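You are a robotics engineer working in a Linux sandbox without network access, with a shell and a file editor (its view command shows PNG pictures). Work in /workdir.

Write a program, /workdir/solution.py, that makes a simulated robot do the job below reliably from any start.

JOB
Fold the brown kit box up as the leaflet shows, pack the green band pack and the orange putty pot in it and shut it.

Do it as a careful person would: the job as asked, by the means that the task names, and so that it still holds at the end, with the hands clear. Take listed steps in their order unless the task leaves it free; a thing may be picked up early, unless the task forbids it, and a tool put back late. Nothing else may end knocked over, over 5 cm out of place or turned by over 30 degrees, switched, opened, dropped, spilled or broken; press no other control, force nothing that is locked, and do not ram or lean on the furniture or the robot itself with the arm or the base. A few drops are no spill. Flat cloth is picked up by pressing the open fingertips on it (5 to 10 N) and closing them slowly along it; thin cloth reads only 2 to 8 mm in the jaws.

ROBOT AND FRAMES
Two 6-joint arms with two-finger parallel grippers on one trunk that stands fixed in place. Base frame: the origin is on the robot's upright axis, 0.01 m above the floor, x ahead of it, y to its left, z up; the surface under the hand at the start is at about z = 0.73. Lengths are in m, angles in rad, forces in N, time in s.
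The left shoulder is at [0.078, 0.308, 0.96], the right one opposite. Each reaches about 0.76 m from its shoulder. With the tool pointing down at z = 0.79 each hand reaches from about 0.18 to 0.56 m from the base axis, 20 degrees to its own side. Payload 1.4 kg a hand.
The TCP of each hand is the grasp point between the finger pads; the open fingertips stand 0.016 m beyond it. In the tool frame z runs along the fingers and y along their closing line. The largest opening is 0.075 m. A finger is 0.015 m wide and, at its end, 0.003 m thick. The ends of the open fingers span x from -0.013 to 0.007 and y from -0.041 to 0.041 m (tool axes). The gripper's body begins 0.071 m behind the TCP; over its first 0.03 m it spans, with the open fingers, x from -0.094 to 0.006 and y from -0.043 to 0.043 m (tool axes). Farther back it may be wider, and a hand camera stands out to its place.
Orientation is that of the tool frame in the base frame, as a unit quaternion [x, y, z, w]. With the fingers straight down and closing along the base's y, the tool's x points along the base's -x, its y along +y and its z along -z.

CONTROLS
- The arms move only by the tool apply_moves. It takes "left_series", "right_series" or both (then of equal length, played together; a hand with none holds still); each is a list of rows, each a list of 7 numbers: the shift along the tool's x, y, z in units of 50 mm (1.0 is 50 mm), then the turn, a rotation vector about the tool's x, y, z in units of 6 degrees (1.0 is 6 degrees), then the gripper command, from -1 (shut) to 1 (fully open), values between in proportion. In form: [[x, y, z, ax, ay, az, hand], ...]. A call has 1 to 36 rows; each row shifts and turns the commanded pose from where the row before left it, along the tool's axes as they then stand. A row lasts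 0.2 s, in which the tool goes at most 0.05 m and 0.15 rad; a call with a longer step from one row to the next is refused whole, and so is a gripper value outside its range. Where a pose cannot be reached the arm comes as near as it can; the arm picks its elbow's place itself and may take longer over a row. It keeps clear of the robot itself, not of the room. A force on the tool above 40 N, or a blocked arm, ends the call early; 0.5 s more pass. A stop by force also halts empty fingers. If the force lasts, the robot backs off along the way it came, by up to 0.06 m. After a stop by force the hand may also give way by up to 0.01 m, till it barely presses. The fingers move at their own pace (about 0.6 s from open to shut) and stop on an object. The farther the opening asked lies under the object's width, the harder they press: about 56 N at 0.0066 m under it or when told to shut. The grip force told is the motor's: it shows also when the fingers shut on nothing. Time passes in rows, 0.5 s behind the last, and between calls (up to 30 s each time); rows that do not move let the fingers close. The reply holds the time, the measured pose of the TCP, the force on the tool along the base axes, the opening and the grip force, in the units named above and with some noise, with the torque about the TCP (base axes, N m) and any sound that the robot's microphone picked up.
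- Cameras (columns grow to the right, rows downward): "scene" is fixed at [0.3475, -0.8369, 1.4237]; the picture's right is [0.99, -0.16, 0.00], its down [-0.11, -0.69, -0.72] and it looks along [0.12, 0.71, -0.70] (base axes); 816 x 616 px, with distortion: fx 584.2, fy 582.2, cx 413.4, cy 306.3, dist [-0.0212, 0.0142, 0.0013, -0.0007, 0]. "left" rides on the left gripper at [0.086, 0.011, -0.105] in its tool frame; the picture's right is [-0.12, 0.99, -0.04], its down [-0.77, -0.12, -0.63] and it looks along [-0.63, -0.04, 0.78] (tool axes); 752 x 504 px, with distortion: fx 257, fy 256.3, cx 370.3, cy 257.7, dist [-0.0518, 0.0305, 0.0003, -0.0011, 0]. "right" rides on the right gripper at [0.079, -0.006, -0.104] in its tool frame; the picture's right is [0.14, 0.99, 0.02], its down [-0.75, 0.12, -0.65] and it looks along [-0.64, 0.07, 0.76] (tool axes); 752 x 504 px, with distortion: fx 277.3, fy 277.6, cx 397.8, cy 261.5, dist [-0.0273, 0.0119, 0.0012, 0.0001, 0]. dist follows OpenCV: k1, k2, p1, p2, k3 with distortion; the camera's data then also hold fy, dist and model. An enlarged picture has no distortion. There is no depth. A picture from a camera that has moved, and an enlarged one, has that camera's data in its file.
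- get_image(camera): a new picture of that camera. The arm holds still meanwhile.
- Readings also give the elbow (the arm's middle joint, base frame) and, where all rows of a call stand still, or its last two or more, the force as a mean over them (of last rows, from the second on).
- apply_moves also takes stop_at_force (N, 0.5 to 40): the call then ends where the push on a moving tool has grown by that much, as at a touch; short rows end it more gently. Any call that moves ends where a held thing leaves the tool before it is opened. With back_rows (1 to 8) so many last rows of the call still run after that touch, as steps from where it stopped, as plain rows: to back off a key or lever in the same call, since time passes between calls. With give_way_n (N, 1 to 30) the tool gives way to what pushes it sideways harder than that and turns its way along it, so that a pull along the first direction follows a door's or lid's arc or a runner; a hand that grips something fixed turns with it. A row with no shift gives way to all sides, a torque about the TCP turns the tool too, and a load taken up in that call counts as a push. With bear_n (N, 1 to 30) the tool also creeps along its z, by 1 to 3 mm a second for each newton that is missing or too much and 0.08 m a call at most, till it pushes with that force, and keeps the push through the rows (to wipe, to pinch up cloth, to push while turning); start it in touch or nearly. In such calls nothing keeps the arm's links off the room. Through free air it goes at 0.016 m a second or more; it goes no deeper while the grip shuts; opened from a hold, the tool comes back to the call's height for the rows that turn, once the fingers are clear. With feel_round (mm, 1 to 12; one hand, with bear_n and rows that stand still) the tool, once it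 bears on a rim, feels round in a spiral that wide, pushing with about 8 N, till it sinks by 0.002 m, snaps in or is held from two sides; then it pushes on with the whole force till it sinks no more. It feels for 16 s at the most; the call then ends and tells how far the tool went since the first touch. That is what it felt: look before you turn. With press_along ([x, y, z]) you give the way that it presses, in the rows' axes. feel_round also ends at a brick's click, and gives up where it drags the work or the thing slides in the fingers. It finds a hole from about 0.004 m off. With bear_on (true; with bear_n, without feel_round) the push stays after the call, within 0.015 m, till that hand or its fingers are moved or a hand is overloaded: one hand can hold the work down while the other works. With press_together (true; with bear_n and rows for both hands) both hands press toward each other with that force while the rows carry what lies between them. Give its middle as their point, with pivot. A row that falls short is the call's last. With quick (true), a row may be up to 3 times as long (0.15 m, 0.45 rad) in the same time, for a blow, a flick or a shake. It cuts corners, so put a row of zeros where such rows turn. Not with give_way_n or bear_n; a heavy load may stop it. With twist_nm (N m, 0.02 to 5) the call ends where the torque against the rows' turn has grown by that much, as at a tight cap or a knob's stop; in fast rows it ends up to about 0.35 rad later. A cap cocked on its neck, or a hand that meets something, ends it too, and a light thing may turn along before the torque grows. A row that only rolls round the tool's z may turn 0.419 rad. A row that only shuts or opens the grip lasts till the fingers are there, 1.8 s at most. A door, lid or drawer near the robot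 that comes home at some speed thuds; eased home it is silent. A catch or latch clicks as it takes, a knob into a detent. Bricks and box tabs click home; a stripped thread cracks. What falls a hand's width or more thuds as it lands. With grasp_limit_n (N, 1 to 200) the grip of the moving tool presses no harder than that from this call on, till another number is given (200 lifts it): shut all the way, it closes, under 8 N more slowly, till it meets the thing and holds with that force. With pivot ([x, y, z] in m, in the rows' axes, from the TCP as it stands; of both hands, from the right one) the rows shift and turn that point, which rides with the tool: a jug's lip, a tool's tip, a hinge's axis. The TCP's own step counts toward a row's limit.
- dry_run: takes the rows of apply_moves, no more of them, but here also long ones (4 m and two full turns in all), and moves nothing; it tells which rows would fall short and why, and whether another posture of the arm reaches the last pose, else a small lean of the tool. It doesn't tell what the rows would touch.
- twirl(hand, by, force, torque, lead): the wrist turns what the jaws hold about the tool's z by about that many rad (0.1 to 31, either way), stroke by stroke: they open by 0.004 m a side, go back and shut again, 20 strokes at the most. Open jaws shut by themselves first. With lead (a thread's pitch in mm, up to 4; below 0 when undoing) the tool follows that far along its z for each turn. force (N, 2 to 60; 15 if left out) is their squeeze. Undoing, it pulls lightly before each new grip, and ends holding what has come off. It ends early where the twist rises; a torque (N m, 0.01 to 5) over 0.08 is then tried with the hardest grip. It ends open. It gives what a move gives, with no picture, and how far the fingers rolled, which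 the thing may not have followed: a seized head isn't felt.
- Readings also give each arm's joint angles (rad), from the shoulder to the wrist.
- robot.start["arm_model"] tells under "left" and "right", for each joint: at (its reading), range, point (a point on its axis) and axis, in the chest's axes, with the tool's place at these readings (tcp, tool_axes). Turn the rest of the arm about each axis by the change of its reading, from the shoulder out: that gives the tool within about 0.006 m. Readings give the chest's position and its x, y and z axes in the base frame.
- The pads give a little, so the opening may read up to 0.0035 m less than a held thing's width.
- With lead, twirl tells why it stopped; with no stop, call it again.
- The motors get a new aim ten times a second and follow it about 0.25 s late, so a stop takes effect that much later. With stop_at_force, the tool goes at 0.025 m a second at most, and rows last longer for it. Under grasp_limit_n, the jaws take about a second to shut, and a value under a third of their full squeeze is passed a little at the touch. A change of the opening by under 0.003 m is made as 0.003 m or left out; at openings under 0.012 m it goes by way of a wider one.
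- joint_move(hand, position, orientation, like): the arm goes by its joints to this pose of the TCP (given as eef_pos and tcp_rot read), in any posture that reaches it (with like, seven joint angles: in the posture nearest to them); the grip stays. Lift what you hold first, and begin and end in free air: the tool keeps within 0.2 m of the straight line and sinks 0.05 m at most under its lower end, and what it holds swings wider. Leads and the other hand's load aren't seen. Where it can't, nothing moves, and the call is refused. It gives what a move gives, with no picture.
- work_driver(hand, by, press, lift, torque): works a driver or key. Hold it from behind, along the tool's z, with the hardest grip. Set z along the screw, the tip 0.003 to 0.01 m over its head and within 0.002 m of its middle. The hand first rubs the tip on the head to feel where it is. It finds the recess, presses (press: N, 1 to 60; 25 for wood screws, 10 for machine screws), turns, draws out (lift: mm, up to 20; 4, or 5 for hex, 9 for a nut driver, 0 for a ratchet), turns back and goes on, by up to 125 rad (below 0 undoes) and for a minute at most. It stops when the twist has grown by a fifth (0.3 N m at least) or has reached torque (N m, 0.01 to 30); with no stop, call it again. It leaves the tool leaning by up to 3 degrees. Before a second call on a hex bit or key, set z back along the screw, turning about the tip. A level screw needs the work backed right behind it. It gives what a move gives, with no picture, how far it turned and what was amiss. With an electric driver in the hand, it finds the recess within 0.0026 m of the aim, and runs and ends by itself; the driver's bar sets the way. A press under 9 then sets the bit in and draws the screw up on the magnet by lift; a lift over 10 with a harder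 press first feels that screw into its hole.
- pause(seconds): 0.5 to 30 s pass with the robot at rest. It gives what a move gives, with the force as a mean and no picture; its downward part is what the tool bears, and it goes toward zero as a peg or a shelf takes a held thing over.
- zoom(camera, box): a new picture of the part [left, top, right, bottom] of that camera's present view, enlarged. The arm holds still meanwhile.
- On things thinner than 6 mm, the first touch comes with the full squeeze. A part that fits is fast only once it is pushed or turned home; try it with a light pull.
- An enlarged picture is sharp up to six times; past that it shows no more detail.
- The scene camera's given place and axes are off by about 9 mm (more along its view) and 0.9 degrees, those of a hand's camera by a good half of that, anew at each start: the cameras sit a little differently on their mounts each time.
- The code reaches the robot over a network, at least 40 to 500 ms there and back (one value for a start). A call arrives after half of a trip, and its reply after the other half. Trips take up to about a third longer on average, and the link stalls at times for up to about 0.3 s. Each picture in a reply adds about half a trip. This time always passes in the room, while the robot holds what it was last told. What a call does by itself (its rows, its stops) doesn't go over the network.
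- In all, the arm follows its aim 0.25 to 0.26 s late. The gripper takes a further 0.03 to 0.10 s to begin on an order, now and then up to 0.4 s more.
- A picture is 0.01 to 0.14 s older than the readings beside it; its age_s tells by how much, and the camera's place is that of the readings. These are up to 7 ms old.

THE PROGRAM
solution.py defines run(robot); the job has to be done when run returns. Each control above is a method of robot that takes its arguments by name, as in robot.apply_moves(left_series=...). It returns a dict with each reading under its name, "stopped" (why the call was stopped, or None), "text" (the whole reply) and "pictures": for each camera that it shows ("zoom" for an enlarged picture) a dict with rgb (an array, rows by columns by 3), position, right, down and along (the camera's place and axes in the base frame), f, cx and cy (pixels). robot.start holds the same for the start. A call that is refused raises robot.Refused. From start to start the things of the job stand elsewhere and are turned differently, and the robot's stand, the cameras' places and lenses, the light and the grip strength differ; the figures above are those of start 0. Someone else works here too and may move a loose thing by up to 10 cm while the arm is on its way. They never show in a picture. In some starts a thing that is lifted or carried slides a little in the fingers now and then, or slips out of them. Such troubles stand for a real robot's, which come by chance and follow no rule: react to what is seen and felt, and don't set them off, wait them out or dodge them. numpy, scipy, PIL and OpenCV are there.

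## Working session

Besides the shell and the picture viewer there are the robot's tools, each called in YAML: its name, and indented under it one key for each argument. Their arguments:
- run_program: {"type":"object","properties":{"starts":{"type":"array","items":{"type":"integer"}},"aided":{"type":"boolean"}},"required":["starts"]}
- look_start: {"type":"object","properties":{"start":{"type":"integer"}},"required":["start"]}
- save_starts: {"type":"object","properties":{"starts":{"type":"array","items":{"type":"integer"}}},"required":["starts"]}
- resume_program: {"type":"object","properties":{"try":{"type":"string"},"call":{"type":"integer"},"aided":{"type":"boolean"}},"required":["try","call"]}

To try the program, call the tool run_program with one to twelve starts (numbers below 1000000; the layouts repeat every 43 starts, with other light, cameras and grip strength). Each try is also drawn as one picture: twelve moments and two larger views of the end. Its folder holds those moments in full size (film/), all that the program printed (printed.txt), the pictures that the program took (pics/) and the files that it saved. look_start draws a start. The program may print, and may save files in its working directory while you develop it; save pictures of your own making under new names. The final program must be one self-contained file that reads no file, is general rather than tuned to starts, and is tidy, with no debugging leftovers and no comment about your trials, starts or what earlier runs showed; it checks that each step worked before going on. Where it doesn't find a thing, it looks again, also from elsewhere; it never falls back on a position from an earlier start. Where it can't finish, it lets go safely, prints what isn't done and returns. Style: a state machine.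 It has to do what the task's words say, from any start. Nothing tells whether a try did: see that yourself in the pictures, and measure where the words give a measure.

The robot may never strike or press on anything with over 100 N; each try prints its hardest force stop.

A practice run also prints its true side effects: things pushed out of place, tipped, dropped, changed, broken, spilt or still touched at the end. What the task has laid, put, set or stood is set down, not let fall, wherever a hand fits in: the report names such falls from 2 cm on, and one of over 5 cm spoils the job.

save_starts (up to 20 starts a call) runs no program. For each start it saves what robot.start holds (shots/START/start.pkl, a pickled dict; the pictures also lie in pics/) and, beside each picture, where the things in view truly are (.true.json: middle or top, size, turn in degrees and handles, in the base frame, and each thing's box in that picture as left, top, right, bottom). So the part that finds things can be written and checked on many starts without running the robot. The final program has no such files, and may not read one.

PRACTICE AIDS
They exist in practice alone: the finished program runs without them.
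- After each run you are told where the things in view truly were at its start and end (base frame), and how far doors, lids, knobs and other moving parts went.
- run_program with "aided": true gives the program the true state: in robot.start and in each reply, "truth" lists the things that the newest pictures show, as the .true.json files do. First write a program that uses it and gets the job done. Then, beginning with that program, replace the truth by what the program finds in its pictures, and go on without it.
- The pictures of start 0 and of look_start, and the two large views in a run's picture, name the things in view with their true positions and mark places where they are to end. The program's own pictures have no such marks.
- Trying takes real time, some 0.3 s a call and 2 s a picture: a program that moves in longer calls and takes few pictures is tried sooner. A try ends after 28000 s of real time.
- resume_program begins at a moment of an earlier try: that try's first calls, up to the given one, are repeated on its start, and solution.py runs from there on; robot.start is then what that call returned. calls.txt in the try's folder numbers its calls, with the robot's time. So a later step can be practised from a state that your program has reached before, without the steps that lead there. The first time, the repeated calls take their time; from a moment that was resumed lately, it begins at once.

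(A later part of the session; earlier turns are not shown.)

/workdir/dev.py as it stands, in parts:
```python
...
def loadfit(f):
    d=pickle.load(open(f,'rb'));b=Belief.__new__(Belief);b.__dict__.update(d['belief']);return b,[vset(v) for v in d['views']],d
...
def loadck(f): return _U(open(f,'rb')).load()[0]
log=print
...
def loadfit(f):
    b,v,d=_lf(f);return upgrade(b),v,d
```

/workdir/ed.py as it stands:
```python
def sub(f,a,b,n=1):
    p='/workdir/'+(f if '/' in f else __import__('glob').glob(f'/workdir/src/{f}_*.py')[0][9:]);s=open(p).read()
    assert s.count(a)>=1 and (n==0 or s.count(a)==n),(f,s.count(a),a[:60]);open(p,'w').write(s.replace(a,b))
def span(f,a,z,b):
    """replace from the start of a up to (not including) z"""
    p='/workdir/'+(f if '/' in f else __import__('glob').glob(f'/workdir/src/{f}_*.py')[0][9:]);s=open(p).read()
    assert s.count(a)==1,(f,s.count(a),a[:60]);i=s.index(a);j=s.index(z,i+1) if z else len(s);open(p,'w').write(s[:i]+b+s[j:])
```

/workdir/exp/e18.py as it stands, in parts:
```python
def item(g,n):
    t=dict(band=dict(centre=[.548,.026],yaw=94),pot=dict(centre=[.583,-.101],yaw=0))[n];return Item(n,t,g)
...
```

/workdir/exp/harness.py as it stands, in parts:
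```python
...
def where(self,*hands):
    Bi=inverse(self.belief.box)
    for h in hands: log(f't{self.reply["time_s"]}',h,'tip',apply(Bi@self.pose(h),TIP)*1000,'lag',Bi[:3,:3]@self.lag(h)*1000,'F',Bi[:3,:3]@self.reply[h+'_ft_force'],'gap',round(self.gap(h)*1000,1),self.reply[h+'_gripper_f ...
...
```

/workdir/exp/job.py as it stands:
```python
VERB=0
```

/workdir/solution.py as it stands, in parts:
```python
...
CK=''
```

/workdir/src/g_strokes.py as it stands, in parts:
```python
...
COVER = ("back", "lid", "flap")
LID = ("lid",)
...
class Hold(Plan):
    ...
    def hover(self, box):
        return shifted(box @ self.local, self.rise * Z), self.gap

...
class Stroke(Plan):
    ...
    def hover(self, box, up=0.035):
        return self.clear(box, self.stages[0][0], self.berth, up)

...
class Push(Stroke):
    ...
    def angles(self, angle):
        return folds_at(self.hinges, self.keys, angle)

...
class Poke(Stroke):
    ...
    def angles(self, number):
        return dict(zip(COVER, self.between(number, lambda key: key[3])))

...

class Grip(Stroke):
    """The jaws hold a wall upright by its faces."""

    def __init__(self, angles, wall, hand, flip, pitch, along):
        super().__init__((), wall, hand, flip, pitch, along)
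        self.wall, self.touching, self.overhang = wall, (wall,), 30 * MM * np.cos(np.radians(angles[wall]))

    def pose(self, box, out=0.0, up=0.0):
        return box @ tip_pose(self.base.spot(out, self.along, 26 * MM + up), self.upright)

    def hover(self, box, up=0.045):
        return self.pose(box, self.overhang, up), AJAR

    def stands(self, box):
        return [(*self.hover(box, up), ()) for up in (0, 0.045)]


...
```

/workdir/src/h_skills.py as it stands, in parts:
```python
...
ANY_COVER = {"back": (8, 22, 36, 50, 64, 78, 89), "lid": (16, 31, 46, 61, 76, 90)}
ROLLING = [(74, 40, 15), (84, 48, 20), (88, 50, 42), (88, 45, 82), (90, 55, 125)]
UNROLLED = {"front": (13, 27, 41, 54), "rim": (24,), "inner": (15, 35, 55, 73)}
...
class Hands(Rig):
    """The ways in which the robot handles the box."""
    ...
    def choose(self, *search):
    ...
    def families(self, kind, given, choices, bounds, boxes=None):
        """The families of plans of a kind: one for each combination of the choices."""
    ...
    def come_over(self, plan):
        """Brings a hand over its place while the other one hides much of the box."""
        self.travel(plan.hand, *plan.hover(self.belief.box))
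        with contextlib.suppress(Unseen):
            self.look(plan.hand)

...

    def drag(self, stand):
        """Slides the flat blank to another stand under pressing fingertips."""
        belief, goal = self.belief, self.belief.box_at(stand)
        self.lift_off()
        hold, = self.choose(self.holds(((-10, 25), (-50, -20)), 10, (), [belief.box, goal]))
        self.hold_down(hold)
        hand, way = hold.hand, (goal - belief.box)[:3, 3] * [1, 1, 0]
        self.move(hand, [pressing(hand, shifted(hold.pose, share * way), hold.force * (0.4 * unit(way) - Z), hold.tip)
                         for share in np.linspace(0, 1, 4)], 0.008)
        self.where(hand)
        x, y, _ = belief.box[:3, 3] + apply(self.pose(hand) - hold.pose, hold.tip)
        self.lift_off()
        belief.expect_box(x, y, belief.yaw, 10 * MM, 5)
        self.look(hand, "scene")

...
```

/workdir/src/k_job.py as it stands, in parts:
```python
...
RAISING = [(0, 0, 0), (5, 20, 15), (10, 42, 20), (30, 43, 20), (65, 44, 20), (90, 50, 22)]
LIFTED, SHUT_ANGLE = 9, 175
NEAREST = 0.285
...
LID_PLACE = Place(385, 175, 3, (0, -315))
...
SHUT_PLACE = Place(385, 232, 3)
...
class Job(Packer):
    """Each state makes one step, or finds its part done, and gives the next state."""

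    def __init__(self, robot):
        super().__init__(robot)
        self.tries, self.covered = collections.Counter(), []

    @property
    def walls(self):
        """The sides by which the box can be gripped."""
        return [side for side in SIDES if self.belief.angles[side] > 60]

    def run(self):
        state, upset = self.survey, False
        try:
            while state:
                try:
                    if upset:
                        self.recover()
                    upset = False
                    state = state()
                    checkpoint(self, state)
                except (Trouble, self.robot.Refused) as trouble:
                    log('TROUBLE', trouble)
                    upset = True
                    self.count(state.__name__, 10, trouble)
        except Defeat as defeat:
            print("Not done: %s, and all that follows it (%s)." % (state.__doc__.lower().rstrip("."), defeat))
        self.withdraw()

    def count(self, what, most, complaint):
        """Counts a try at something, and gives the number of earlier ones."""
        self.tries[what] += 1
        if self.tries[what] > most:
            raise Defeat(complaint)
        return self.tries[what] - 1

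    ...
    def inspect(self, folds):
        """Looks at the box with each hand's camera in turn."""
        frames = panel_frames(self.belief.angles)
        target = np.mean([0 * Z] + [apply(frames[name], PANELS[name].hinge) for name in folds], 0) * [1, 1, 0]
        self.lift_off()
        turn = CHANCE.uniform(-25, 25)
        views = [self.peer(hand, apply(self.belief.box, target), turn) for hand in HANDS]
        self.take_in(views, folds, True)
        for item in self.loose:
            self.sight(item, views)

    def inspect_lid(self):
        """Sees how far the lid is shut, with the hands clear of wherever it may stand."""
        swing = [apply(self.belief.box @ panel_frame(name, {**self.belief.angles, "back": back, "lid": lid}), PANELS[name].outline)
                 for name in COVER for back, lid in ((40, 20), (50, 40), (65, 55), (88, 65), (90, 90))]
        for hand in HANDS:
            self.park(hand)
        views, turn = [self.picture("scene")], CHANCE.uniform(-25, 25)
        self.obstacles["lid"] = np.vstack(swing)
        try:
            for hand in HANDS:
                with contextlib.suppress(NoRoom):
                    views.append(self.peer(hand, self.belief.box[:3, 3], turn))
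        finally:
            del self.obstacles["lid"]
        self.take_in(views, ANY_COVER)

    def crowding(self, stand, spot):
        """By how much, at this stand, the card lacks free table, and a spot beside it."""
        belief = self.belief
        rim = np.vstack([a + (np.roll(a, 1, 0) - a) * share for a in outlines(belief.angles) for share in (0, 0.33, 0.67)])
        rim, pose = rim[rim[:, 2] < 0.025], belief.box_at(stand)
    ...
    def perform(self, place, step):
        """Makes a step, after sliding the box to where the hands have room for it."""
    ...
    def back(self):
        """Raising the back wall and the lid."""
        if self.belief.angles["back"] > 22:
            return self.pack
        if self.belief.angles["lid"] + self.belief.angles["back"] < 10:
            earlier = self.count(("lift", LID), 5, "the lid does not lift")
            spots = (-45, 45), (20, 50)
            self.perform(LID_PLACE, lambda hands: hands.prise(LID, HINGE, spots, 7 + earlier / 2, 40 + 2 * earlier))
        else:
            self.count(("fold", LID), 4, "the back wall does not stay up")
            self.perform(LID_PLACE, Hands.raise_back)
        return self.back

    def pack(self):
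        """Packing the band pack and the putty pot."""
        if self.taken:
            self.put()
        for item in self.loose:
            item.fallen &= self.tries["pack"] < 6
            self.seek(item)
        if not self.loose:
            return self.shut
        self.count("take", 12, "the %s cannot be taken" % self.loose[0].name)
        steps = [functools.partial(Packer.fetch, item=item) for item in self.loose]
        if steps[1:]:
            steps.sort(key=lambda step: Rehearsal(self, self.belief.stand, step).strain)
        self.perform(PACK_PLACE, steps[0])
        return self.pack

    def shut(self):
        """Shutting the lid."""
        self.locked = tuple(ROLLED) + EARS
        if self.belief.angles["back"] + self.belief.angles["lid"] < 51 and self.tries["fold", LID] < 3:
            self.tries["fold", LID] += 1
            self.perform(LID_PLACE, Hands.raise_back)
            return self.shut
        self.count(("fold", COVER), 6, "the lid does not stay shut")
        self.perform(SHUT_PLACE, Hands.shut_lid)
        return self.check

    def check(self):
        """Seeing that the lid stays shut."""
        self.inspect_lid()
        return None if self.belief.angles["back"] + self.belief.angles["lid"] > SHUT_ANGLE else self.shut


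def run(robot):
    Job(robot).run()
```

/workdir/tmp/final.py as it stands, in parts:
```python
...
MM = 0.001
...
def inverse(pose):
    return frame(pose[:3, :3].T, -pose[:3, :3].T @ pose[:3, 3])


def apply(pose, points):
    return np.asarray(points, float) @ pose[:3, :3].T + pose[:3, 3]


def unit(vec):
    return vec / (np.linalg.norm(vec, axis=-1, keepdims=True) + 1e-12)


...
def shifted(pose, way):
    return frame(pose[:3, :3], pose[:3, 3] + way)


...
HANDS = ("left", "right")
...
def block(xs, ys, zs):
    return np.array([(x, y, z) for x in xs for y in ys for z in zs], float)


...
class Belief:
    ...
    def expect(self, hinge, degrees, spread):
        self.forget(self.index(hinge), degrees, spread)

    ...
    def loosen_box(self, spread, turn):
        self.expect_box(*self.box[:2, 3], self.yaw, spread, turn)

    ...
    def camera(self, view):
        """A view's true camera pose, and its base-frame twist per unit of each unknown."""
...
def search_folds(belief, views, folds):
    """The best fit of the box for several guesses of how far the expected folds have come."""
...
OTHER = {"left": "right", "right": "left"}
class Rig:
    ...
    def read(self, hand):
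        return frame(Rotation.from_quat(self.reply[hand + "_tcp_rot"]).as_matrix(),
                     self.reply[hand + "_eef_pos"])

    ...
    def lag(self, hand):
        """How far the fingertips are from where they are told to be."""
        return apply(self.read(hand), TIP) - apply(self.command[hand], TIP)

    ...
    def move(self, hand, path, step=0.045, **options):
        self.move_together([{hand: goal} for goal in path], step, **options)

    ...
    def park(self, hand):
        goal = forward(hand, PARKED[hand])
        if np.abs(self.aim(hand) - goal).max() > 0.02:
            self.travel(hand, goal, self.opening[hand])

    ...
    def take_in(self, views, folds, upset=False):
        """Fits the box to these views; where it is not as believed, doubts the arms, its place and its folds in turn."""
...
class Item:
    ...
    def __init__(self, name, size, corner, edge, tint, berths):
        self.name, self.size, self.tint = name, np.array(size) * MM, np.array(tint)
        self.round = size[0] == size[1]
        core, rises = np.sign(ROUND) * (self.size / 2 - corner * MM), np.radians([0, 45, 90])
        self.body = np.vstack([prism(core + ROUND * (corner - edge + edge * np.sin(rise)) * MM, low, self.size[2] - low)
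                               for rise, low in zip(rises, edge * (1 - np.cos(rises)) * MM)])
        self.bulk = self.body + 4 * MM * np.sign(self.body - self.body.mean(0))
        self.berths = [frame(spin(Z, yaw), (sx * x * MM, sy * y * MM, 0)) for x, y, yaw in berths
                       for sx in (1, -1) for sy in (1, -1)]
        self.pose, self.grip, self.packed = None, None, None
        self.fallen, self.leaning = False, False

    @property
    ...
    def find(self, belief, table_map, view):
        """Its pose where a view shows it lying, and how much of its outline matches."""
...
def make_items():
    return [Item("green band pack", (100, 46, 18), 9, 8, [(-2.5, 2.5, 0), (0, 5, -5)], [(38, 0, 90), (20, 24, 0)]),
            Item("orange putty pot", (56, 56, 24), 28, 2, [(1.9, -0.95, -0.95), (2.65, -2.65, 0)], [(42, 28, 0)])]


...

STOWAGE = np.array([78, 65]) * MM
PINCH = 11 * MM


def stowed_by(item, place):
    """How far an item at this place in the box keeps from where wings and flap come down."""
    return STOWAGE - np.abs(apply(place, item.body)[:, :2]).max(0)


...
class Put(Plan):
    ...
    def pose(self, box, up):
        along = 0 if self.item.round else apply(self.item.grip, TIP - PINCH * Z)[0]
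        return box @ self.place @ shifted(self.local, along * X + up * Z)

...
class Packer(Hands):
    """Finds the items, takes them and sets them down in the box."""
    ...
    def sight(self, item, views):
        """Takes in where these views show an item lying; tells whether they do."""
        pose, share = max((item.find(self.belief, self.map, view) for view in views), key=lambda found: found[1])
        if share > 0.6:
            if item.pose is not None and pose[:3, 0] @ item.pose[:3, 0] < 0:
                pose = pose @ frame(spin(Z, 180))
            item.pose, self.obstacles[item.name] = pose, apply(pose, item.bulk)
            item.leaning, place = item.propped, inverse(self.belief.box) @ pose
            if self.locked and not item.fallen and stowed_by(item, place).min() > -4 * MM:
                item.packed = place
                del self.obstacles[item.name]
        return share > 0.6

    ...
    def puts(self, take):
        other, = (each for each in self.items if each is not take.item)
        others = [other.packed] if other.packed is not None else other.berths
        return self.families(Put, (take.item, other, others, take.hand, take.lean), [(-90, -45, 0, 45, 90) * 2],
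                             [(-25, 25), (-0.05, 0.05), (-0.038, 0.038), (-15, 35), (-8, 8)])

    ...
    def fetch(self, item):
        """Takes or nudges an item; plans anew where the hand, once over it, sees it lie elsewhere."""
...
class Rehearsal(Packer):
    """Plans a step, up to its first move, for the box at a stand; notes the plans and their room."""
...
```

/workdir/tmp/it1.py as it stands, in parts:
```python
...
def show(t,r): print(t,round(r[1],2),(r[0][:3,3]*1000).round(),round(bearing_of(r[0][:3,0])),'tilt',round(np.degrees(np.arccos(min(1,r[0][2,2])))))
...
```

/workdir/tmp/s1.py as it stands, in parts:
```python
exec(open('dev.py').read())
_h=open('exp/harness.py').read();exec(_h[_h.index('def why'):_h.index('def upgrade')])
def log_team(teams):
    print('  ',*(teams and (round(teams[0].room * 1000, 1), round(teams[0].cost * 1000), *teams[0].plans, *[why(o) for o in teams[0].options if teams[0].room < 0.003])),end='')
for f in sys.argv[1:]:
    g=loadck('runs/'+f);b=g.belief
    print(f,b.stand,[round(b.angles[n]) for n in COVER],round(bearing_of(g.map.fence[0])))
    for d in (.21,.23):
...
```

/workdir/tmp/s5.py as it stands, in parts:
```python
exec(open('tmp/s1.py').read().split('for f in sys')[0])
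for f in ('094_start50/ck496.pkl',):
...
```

```bash
cd /workdir && mkdir -p old/src097 && cp src/*.py old/src097/ && cat > tmp/f28.py <<'E'
from ed import *
sub('i','''        self.bulk = self.body + 4 * MM * np.sign(self.body - self.body.mean(0))
''','''        self.bulk = self.body + 4 * MM * np.sign(self.body - self.body.mean(0))
        self.footprint = self.body if self.round else block(*zip(self.body.min(0), self.body.max(0)))
''')
sub('i','''        self.fallen, self.leaning = False, False
''','''        self.fallen, self.leaning, self.leeway = False, False, 1.5 * MM
''')
sub('j','''STOWAGE = np.array([78, 65]) * MM
PINCH = 11 * MM
''','''STOWAGE = np.array([76, 65]) * MM
PINCH = 11 * MM
SEATED = 6 * MM  # How much deeper in the jaws a held item sits than the middle of the pads.
SHADED = 3 * MM  # How much nearer to the camera an item in the box lies than its colours show.
''')
sub('j','np.abs(apply(place, item.body)[:, :2]).max(0)','np.abs(apply(place, item.footprint)[:, :2]).max(0)')
sub('j','shifted(self.local, along * X + up * Z)','shifted(self.local, (along + SEATED) * X + up * Z)')
sub('j','''        pose, share = max((item.find(self.belief, self.map, view) for view in views), key=lambda found: found[1])
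''','''        pose, share, view = max(((*item.find(self.belief, self.map, view), view) for view in views), key=lambda found: found[1])
''')
sub('j','''            item.leaning, place = item.propped, inverse(self.belief.box) @ pose
            if self.locked and not item.fallen and stowed_by(item, place).min() > -4 * MM:
''','''            nearer = unit((self.belief.camera(view)[0] - pose)[:3, 3] * [1, 1, 0])
            item.leaning, place = item.propped, inverse(self.belief.box) @ shifted(pose, SHADED * nearer)
            if self.locked and not item.fallen and stowed_by(item, place).min() > -item.leeway:
''')
sub('k','''        steps = [functools.partial(Packer.fetch''','''        for item in self.loose:
            if stowed_by(item, inverse(self.belief.box) @ item.pose).min() > -0.02:
                item.leeway += 2 * MM
        steps = [functools.partial(Packer.fetch''')
sub('k','''        """Packing the band pack and the putty pot."""''','''        """Packing the band pack and the putty pot clear of the lid's wings and flap."""''')
sub('k','LIFTED, SHUT_ANGLE = 9, 175','LIFTED, SHUT_ANGLE = 9, 177')
E
PYTHONPATH=. python3 tmp/f28.py && ./mk exp/job.py; grep -h "fit slr.*lid=" runs/09[467]_*/log.txt | sed 's/.* back=\([0-9]*\)[^ ]* lid=\([0-9]*\).*/\1 \2/' | awk '{print $1+$2}' | sort -n | uniq -c | tr '\n' ';'; cat > tmp/s6.py <<'E'
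exec(open('tmp/s1.py').read().split('for f in sys')[0])
import re,glob
def up(g):
    for it,new in zip(g.items,make_items()): it.footprint,it.leeway=new.footprint,new.leeway
for d in sys.argv[1:]:
    L=open(f'runs/{d}/log.txt').read()
    n=re.findall(r'#(\d+) CK pack',L)[-1];g=loadck(f'runs/{d}/ck{n}.pkl');up(g)
    for it in g.items:
        if it.packed is not None and it.round: it.packed=shifted(it.packed,.002*X)
    print('\n'+d,end=' ');Rehearsal(g,g.belief.stand,lambda h:h.choose(h.puts(h.taken)))
    n=re.findall(r'#(\d+) CK shut',L)[0];g=loadck(f'runs/{d}/ck{n}.pkl');up(g)
    it=g.items[0];it.packed=None;print('\n      retake',end='');Rehearsal(g,g.belief.stand,lambda h:h.fetch(it))
E
timeout 550 python3 tmp/s6.py 097_start131 097_start146 096_start115 094_start52 097_start86 097_start147 097_start132 094_start95 097_start93
```

```text
      4 171;      2 172;      2 176;      2 177;      8 178;      7 179;      3 180;      2 182;      8 183;      1 184;
097_start131    5.0 5 Put left -32,5 y-97 l24 r-1 [29.29 14.44  6.17]
      retake   -1.5 18 Take left green e0 s[0. 0.] t2 l10 r-4 a-10 g69 ['0:-1 p1-6']   4.9 6 Put left -35,8 y-93 l9 r-2 [30.05 12.41  7.09]
097_start146    -1.9 21 Put right -24,-7 y-51 l32 r-1 [ 5.53  8.71 -1.88] ['0:2 p4-near']
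      retake   5.4 12 Take left green e0 s[0. 0.] t-2 l18 r3 a-9 g69   5.9 4 Put left -33,1 y-96 l19 r-1 [30.19 23.15  9.12]
096_start115    4.1 26 Put right -36,11 y90 l16 r2 [34.17  8.    5.89]
      retake   2.0 23 Take right green e0 s[0. 0.] t-7 l19 r5 a-12 g72 ['0:2 p3-near']   2.2 12 Put right -39,9 y91 l10 r2 [26.31 10.78  6.43] ['0:2 p5-near']
094_start52    -0.9 21 Put right -28,-5 y-62 l32 r-1 [ 8.35 10.85 -0.87] ['0:1 p4-near']
      retake   3.3 17 Take left green e0 s[0. 0.] t-3 l22 r4 a-13 g69   5.2 4 Put left -34,6 y-95 l23 r-1 [28.19 13.77  8.41]
097_start86    0.8 15 Put right -27,-3 y-62 l29 r-2 [11.61 13.25  0.79] ['0:1 p4-near']
      retake   1.5 13 Take left green e0 s[0. 0.] t0 l8 r-3 a-4 g68 ['0:1 p1-6']   6.1 4 Put left -33,3 y-93 l8 r-1 [33.91 21.47  8.77]
097_start147    4.3 8 Put right -27,-6 y-81 l29 r-1 [37.25 12.63  4.3 ]
      retake   0.8 15 Take right green e0 s[0. 0.] t-0 l5 r-4 a-1 g67 ['0:1 p1-6']   6.2 4 Put right -33,7 y-92 l6 r-1 [36.15 14.4   8.8 ]
097_start132    2.7 9 Put left -36,6 y-95 l17 r-1 [25.58 13.26  2.75] ['0:3 p2-near']
      retake   -2.1 28 Take left green e0 s[0. 0.] t1 l12 r-5 a-12 g68 ['0:-2 p1-7']   1.8 11 Put left -40,9 y-92 l12 r-2 [23.24 10.46  4.41] ['0:2 p4-near']
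094_start95    1.3 20 Put right -26,-5 y-62 l32 r-2 [11.53  9.98  1.28] ['0:2 p4-near']
      retake   6.5 13 Take left green e0 s[0. 0.] t-0 l20 r4 a-13 g68   6.4 3 Put left -32,5 y-95 l19 r-0 [32.45 16.26  9.55]
097_start93    7.8 7 Put right -31,10 y91 l19 r1 [43.86 10.14  8.5 ]
      retake   1.8 11 Take right green e0 s[0. 0.] t-1 l11 r4 a-3 g68 ['0:2 p0-7']   5.8 4 Put right -34,5 y91 l13 r1 [36.53 19.23  8.63]
```

```bash
cd /workdir && sed -n '/def press_home/,/def follow/p' src/h_skills.py; sed -n '/^def guesses/,$p' src/d_fit.py; grep -n "def loadfit" -A8 dev.py
```

```text
    def press_home(self):
        """Presses on a rolled wall whose tabs stand in their slots but have not clicked."""
        press, = self.choose(self.presses(HANDS))
        hand, belief = press.hand, self.belief
        self.lift_off()
        self.park(OTHER[hand])
        self.home_in(hand, press.hover)
        pose = self.land(hand, belief.box @ press.local)
        try:
            self.bear_down(hand, pose, (6, 12, 20, press.force, 15, press.force + 2))
            self.move(hand, [pose, press.hover(belief.box)], 0.012)
        finally:
            self.note_tabs()
        self.look(hand)

    def pokes(self, keys, hand, gap=SHUT):
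        return self.families(Poke, (keys, gap, hand), [(-1, -1)], [PITCH, (-0.03, 0.03), (-0.7, 0.7)])

    def follow(self, poke, first, last, step=0.015):
def guesses(before, folds):
    """Angles to be tried, with their unlikeliness: all mixtures of listed angles, or shares of the expected folds."""
    if any(isinstance(angles, tuple) for angles in folds.values()):
        return [(dict(zip(folds, angles)), 0) for angles in itertools.product(*folds.values())]
    change = sum(abs(angle - before[name]) for name, angle in folds.items())
    return [({name: before[name] + share * (angle - before[name]) for name, angle in folds.items()}, 2 * abs(share - 1))
            for share in (np.linspace(0, 1.4, int(change / 9) + 3) if folds else [1])]


# How well a belief matches pictures, and the amount and share of the box's edges that was found in them.
Fit = collections.namedtuple("Fit", "score found share belief")


def search_folds(belief, views, folds):
    """The best fit of the box for several guesses of how far the expected folds have come."""
    fits = []
    for angles, unlikeliness in guesses(belief.angles, folds):
        guess = copy.deepcopy(belief)
        for name, angle in angles.items():
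            guess.expect(name, angle, 7)
        found, sketched = fit_box(guess, views).T
        sunk = -min(outline[:, 2].min() for outline in outlines(guess.angles))
        score = (2 * found - sketched) @ (2, 1) - unlikeliness - 3 * max(sunk / MM - 6, 0)
        fits.append(Fit(score, found @ (2, 1), found @ (2, 1) / (sketched @ (2, 1) + 20), guess))
    best = max(fits, key=lambda fit: fit.score)
    for score, *_, rival in fits:
        for name in folds:
            if score > best.score - 5 and abs(rival.angles[name] - best.belief.angles[name]) > 10:
                best.belief.expect(name, best.belief.angles[name], 10)
    return best


def search_knocks(best, views, hinges):
    """Improves a fit where these hinges are in doubt or may have been knocked, which seldom folds one much further."""
    knocks = {}
    for name in hinges:
        angle, doubt = best.belief.angles[name], best.belief.doubt(name)
        fit = search_folds(best.belief, views, {name: tuple(a for a in ANY_ANGLE if a < max(angle, 0) + 30 or doubt > 8)})
        margin = 4 + abs(fit.belief.angles[name] - angle) / 20
        if min(fit.score - best.score, 2 * (fit.found - best.found)) > margin and fit.belief.doubt(name) < 4:
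            knocks[name] = fit
    if not knocks:
        return best
    return search_knocks(knocks.pop(max(knocks, key=lambda name: knocks[name].score)), views, knocks)
16:def loadfit(f):
17-    d=pickle.load(open(f,'rb'));b=Belief.__new__(Belief);b.__dict__.update(d['belief']);return b,[vset(v) for v in d['views']],d
18-class _U(pickle.Unpickler):
19-    def persistent_load(s,p): return None if p[0]=='robot' else vset(p[1]) if p[0]=='view' else globals()[p[1]]
20-def loadck(f): return _U(open(f,'rb')).load()[0]
21-log=print
22-_h=open('/workdir/exp/harness.py').read();exec(_h[_h.index('def upgrade'):_h.index('_restore=')])
23-_lf=loadfit
24:def loadfit(f):
25-    b,v,d=_lf(f);return upgrade(b),v,d
```

```bash
cd /workdir && cat > tmp/s7.py <<'E'
exec(open('dev.py').read())
import re,glob
for d in sorted(glob.glob('runs/09[467]_*')):
    L=open(d+'/log.txt').read();m=re.search(r'CK check.*?#(\d+) fit',L,re.S)
    if not m: continue
    b,v,dd=loadfit(f'{d}/fit{m[1]}.pkl');T=dd['truth']
    f=search_folds(b,v,ANY_COVER);s=lambda f:'%.0f+%.0f=%.1f(%.0f)'%(f.belief.angles['back'],f.belief.angles['lid'],f.belief.angles['back']+f.belief.angles['lid'],f.score)
    c=copy.deepcopy(f.belief);c.expect('flap',88,3);c.loosen_box(4*MM,1.5)
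    g=search_folds(c,v,{'back':(88,),'lid':(80,85,90,94.5)})
    print(d[5:],round(T['back']['now']+T['lid']['now'],1) if 'lid' in T and 'back' in T else '',s(f),s(g),flush=True)
E
timeout 570 python3 tmp/s7.py
```

```text
094_start106 182.4 90+88=177.9(706) 90+87=178.0(671)
094_start49 181.8 88+94=181.9(1158) 88+94=182.0(1239)
094_start50 182.4 89+94=182.8(813) 89+94=182.8(869)
094_start52 182.5 90+89=179.2(763) 92+87=179.5(771)
094_start64 182.5 88+91=178.5(775) 90+89=178.8(773)
094_start65 182.5 91+89=179.6(608) 91+89=179.6(590)
094_start66 182.5 88+90=177.9(784) 88+95=182.7(905)
094_start67 182.5 89+89=178.5(948) 90+89=178.6(927)
094_start69 182.5 90+89=178.4(869) 90+89=178.5(814)
094_start70 182.5 89+94=183.1(960) 89+95=183.5(1035)
094_start95 182.5 88+89=176.8(755) 88+95=182.4(911)
096_start100 182.1 88+95=183.0(1211) 88+94=182.8(1222)
096_start102 182.5 92+87=178.6(909) 92+87=178.8(1038)
096_start111 182.4 90+88=178.2(1059) 90+93=183.1(1217)
096_start114 182.5 89+90=179.3(1142) 89+90=179.3(1248)
096_start115 182.5 90+90=179.4(1103) 90+90=179.6(1128)
096_start138 182.5 89+94=183.0(1283) 89+94=183.0(1330)
096_start149 182.4 89+90=178.9(645) 90+90=180.0(682)
096_start87 182.4 91+92=183.2(1061) 91+88=179.8(1116)
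096_start97 182.5 90+89=178.9(935) 89+94=182.8(1139)
096_start99 182.5 89+94=183.0(1329) 89+94=182.9(1328)
097_start131 175.8 88+88=176.0(858) 89+87=176.0(894)
097_start132 182.5 88+90=178.2(863) 88+90=178.3(872)
097_start133 182.4 89+94=182.8(1188) 90+93=183.0(1183)
097_start134 182.5 88+89=176.5(782) 88+95=182.5(984)
097_start137 182.4 90+94=183.6(1032) 90+90=179.4(1031)
097_start139 182.5 88+95=182.7(1087) 88+94=182.8(1164)
097_start144 182.5 88+94=182.5(1088) 88+94=182.6(1145)
097_start146 171.0 86+85=171.0(606) 87+84=171.4(603)
097_start147 182.4 89+90=178.8(678) 88+91=179.8(674)
097_start148 182.5 89+94=183.0(642) 90+89=178.8(829)
097_start86 182.5 88+90=178.0(682) 88+95=182.8(634)
```

```bash
cd /workdir && cat > tmp/f29.py <<'E'
from ed import *
sub('g','''class Grip(Stroke):''','''class Tamp(Hold):
    """Shut fingers press on the front of the shut lid."""

    height, rise, touching = 0.047, 0.08, COVER

    def __init__(self, hand, *attitude):
        super().__init__(hand, 10, (), 0, 0.045, *attitude)


class Grip(Stroke):''')
sub('h','''ROLLING = [''','''NEARLY_SHUT = {"back": (88,), "lid": (80, 85, 90, 94.5)}
ROLLING = [''')
sub('h','''    def drag(self, stand):''','''    def press_lid(self):
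        """Presses a lid that is tucked in as far down as it goes."""
        tamp, = self.choose(self.families(Tamp, (), [HANDS], [(-180, 180), (-30, 30), (-20, 20)]))
        hand, belief = tamp.hand, self.belief
        self.park(OTHER[hand])
        self.come_over(tamp)
        for up in np.arange(50, -13, -4) * MM:
            self.move(hand, [shifted(belief.box @ tamp.local, up * Z)], 0.008)
            if self.lag(hand)[2] > 12 * MM:
                break
        self.where(hand)
        self.move(hand, [tamp.hover(belief.box)], 0.012)
        belief.loosen_box(4 * MM, 2)

    def drag(self, stand):''')
sub('k','LIFTED, SHUT_ANGLE = 9, 177','LIFTED, TUCKED_IN, SHUT_ANGLE = 9, 163, 177')
sub('k','''    def run(self):
        state, upset''','''    @property
    def cover(self):
        """How far the lid has come over, from 0 where it lies flat to 180 where it is level on top."""
        return self.belief.angles["back"] + self.belief.angles["lid"]

    def run(self):
        state, upset''')
sub('k','''        self.take_in(views, ANY_COVER)
''','''        self.take_in(views, ANY_COVER)
        if self.cover > TUCKED_IN:
            self.belief.expect("flap", 88, 3)
            self.belief.loosen_box(4 * MM, 1.5)
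            self.take_in(views, NEARLY_SHUT)
''')
sub('k','if self.belief.angles["lid"] + self.belief.angles["back"] < 10:','if self.cover < 10:')
span('k','''        if self.belief.angles["back"] + self.belief.angles["lid"] < 51''','''

def run(robot)''','''        if self.cover < 51 and self.tries["fold", LID] < 3:
            self.tries["fold", LID] += 1
            self.perform(LID_PLACE, Hands.raise_back)
            return self.shut
        if self.cover > TUCKED_IN:
            self.count(("press", COVER), 3, "the lid does not go right down")
            self.press_lid()
        else:
            self.count(("fold", COVER), 6, "the lid does not stay shut")
            self.perform(SHUT_PLACE, Hands.shut_lid)
        return self.check

    def check(self):
        """Seeing that the lid stays shut."""
        self.inspect_lid()
        return None if self.cover > SHUT_ANGLE else self.shut
''')
E
PYTHONPATH=. python3 tmp/f29.py && tail -12 src/k_job.py && cat > exp/again.py <<'E'
VERB=0
_put=Packer.put
def put(self):
    it=self.taken.item;_put(self)
    if it.packed is not None: log('stowed',it.name[:5],stowed_by(it,it.packed)*1000)
    if not it.round and it.leeway<.002 and it.packed is not None:
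        it.packed=None;it.leeway=-.03;self.obstacles[it.name]=apply(it.pose,it.bulk)
Packer.put=put
_take=Packer.take
def take(self,t,trim):
    if t.item.leeway<0: t.item.leeway=.0035
    _take(self,t,trim)
Packer.take=take
_check=Job.check
def check(self):
    """Seeing that the lid stays shut."""
    n=_check(self);return n if self.tries["press",COVER] else self.shut
Job.check=check
E
./mk exp/again.py && timeout 500 ./FK 4 10 2>&1 | cut -c1-250 | tail; cat FK
```

```text
            self.count(("fold", COVER), 6, "the lid does not stay shut")
            self.perform(SHUT_PLACE, Hands.shut_lid)
        return self.check

    def check(self):
        """Seeing that the lid stays shut."""
        self.inspect_lid()
        return None if self.cover > SHUT_ANGLE else self.shut


def run(robot):
    Job(robot).run()
4 cpu1 t0 n17 short0 shifts0
   run:3341 > main:3348 > run:2922 > _survey:12 > sight:2681 > camera:432 AttributeError: 'int' object has no attribute 'name'
10 cpu1 t0 n17 short0 shifts0
   run:3341 > main:3348 > run:2922 > _survey:12 > sight:2681 > camera:432 AttributeError: 'int' object has no attribute 'name'


#!/bin/bash
(timeout 570 python3 fake.py $@ 2>&1 | tail -50 | sed -E 's/(shifts[0-9]+) .*/\1/' | cut -c1-200); for s in $@; do grep -E "planned|stand" tmp/fake$s/log.txt | sed -E 's/ +/ /g' | awk '/stand/{n++; r=$(NF-1); if(r>b||n==1)b=r} /planned/{if(n&&(b<3||n>1))printf "%s-%s-%s:%d(%d) ",$3,substr($4,1,1),$5,b,n; n=0} END{print ""}'; done
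```

```bash
cd /workdir && grep -n "sight\|find\|picture\|inspect_lid\|shut_lid\|take_in" fake.py | cut -c1-260
```

```text
16:        def __init__(s): s.r={k:v for k,v in st.items() if k!='truth'};s.r['text']='';s.r['stopped']=None;s.r['pictures']=dict(st['pictures'],zoom=st['pictures']['scene'])
30:    G['fit_box']=lambda b,v,*a,**k:[(100,100)]*len(v);G['find_fingertips']=lambda *a:True;G['save']=lambda *a:0
31:    Rig=G['Rig'];Rig.picture=lambda s,n:s.scene
```

```bash
cd /workdir && sed -n 28,45p fake.py | cut -c1-220; grep -l "_survey" exp/*.py tmp/*.py 2>/dev/null | head; cat exp/fake*.py 2>/dev/null | cut -c1-220 | head -50
```

```text
        def get_image(s,**a): return s.r
        zoom=pause=get_image
    G['fit_box']=lambda b,v,*a,**k:[(100,100)]*len(v);G['find_fingertips']=lambda *a:True;G['save']=lambda *a:0
    Rig=G['Rig'];Rig.picture=lambda s,n:s.scene
    Rig.land=lambda s,h,p,*a,**k:s.move(h,[p]) or p;Rig.felt_height=lambda *a:0
    G['FAKE']=True;G['START']=s
    if os.path.exists('/workdir/exp/fakehooks.py'): exec(compile(open('/workdir/exp/fakehooks.py').read(),'/workdir/exp/fakehooks.py','exec'),G)
    return G,R()
def one(s):
    G,r=load(s);t=time.time();G['run'](r);G['_log'].close()
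    L=open('log.txt').read().split('\n')
    rooms=[l.split()[2:4] if ' roomiest ' in l else l.split()[-2:] for l in L if ' stand ' in l or ' roomiest ' in l and 'Grip' not in l and 'Peer' not in l]
    out=f"{s} cpu{time.time()-t:.0f} t{r.r['time_s']:.0f} n{G['_N'][0]} short{sum('FAKE SHORT' in l for l in L)} shifts{sum('Grip' in l for l in L)} "+' '.join(f'{float(x):.0f}' for x,c in rooms)
    if any('Traceback' in l for l in L): out+='\n   '+' > '.join(l.split(', ')[-1][3:]+':'+l.split(', ')[-2][5:] for l in L if l.startswith('  File'))+' '+[l for l in L if l.strip()][-1]
    return out+"".join("\n   "+' '.join(l.split())[:190] for l,m in zip(L,L[1:]) if " roomiest -" in l and float(l.split()[2])<-3 or 'TROUBLE' in l and 'no room' not in l)
if __name__=='__main__':
    from multiprocessing import Pool
    for o in Pool(2).imap(one,[int(a) for a in sys.argv[1:]] or range(20)): print(o,flush=True)
exp/fakehooks.py
import glob
_gap=Rig.gap
Rig.gap=lambda s,h:max(_gap(s,h),.0045,getattr(s,'_w',{}).get(h,0))
def _take_in(s,views,folds,u=0):
    for n,a in folds.items(): s.belief.expect(n,(90 if n in COVER or 'back' in n else 78) if isinstance(a,tuple) else a,1)
    for n in HINGES: s.belief.expect(n,s.belief.angles[n],1)
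    s.expected={}
Rig.take_in=_take_in;fine=ang=lambda *a:0
def _survey(s):
    T=_truth(s.robot.start);g=restore(s.robot,sorted(glob.glob(f'/workdir/runs/071_start{START}/ck0[012]*'))[0][14:]);s.belief=g.belief
    s.map=TableMap(g.belief,g.views) if hasattr(g,'views') else g.map;s.obstacles=dict(s.map.pieces)
    for it in s.items: t=T[it.name];it.pose=frame(spin(Z,t['yaw']),(*t['centre'][:2],s.table+.01));s.sight(it,[0])
    for h in HANDS: s.park(h)
    if os.environ.get('PACK'):
        dx,dy,dt=eval(os.environ['PACK'])
        for it in s.items: it.pose=shifted(it.pose,np.array([dx,dy,0])*MM)@frame(spin(Z,dt));s.sight(it,[0])
        s.locked=tuple(ROLLED)
        for n in HINGES: s.belief.expect(n,{'back':42,'lid':22,'flap':68,'far wing':97,'near wing':97}.get(n,90),1)
        s.belief.expect_box(*[x for x,_ in zip(s.stands(LID_PLACE),'a')][0],MM,1)
        return s.pack
    s.covered=getattr(s.map,"covered",[]) if START in(1,7) else []
    if START in(1,7): s.covered=apply(s.belief.box,[(x*MM,y*MM,0) for x in range(-10,30,4) for y in range(-336,-316,4)])
    return s.sides
_survey.__doc__='s';Job.survey=_survey
def _find(it,b,m,v): return it.pose,1
cloth_on_flap=lambda *a:[];Item.find=_find;report_item=lambda *a:0;Packer.check_grip=lambda s:0
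_tk=Packer.take;_sd=Packer.set_down;_dr=Packer.nudge
def _take(s,t,m):
    it=t.item;s._w=dict.fromkeys(HANDS,it.size[1])
    try: _tk(s,t,m)
    finally: s._w={s.taken.hand:it.size[1]} if s.taken else {}
def _set(s,*a): _sd(s,*a);s._w={}
def _nudge(s,n,m):
    _dr(s,n,m);n.item.pose=shifted(n.item.pose,n.aside)
Packer.take=_take;Packer.set_down=_set;Packer.nudge=_nudge
_si=Still.__init__;_cl=Hands.clinch;_C=[0]
def _clinch(s,a,c): _C[0]=s.belief.box@shifted(c.local,np.array([-.01,.01,0]));_cl(s,a,c)
Hands.clinch=_clinch;Still.__init__=lambda s,h,p,g:_si(s,h,_C[0],g)
_bd=Hands.bear_down
def _b(s,*a): _bd(s,*a);s.clicked=True
Hands.bear_down=_b
Rig.would_meet=lambda *a:False
```

```bash
cd /workdir && sed -i 's/s.sight(it,\[0\])/s.sight(it,[s.scene])/' exp/fakehooks.py && PACK=0,0,0 timeout 500 ./FK 4 10 17 3 2>&1 | cut -c1-250 | tail; for s in 4 10 17 3; do grep -h "stowed\|Tamp\|roomiest.*Put\|CK None" tmp/fake$s/log.txt | cut -c1-130; done
```

```text
10 cpu4 t31 n24 short0 shifts0
   run:3341 > main:3348 > run:2922 > pack:3247 > perform:3065 > fetch:2763 > _take:30 > take:3388 > _take:30 > take:3388 > _take:30 > take:3388 > _take:30 > take:3388 > _take:30 > take:3388 > _take:30
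17 cpu5 t37 n25 short0 shifts0
   run:3341 > main:3348 > run:2922 > pack:3247 > perform:3065 > fetch:2763 > _take:30 > take:3388 > _take:30 > take:3388 > _take:30 > take:3388 > _take:30 > take:3388 > _take:30 > take:3388 > _take:30
3 cpu4 t25 n22 short0 shifts0
   run:3341 > main:3348 > run:2922 > pack:3247 > perform:3065 > fetch:2763 > _take:30 > take:3388 > _take:30 > take:3388 > _take:30 > take:3388 > _take:30 > take:3388 > _take:30 > take:3388 > _take:30
```

```bash
cd /workdir && cat exp/again.py && cat exp/job.py && cat mk && cat FK
```

```text
VERB=0
_put=Packer.put
def put(self):
    it=self.taken.item;_put(self)
    if it.packed is not None: log('stowed',it.name[:5],stowed_by(it,it.packed)*1000)
    if not it.round and it.leeway<.002 and it.packed is not None:
        it.packed=None;it.leeway=-.03;self.obstacles[it.name]=apply(it.pose,it.bulk)
Packer.put=put
_take=Packer.take
def take(self,t,trim):
    if t.item.leeway<0: t.item.leeway=.0035
    _take(self,t,trim)
Packer.take=take
_check=Job.check
def check(self):
    """Seeing that the lid stays shut."""
    n=_check(self);return n if self.tries["press",COVER] else self.shut
Job.check=check
VERB=0
#!/bin/bash
cd /workdir; cat src/[a-z]_*.py exp/harness.py $1 > solution.py; echo "CK='$2'" >> solution.py; python3 -m py_compile solution.py
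#!/bin/bash
(timeout 570 python3 fake.py $@ 2>&1 | tail -50 | sed -E 's/(shifts[0-9]+) .*/\1/' | cut -c1-200); for s in $@; do grep -E "planned|stand" tmp/fake$s/log.txt | sed -E 's/ +/ /g' | awk '/stand/{n++; r=$(NF-1); if(r>b||n==1)b=r} /planned/{if(n&&(b<3||n>1))printf "%s-%s-%s:%d(%d) ",$3,substr($4,1,1),$5,b,n; n=0} END{print ""}'; done
```

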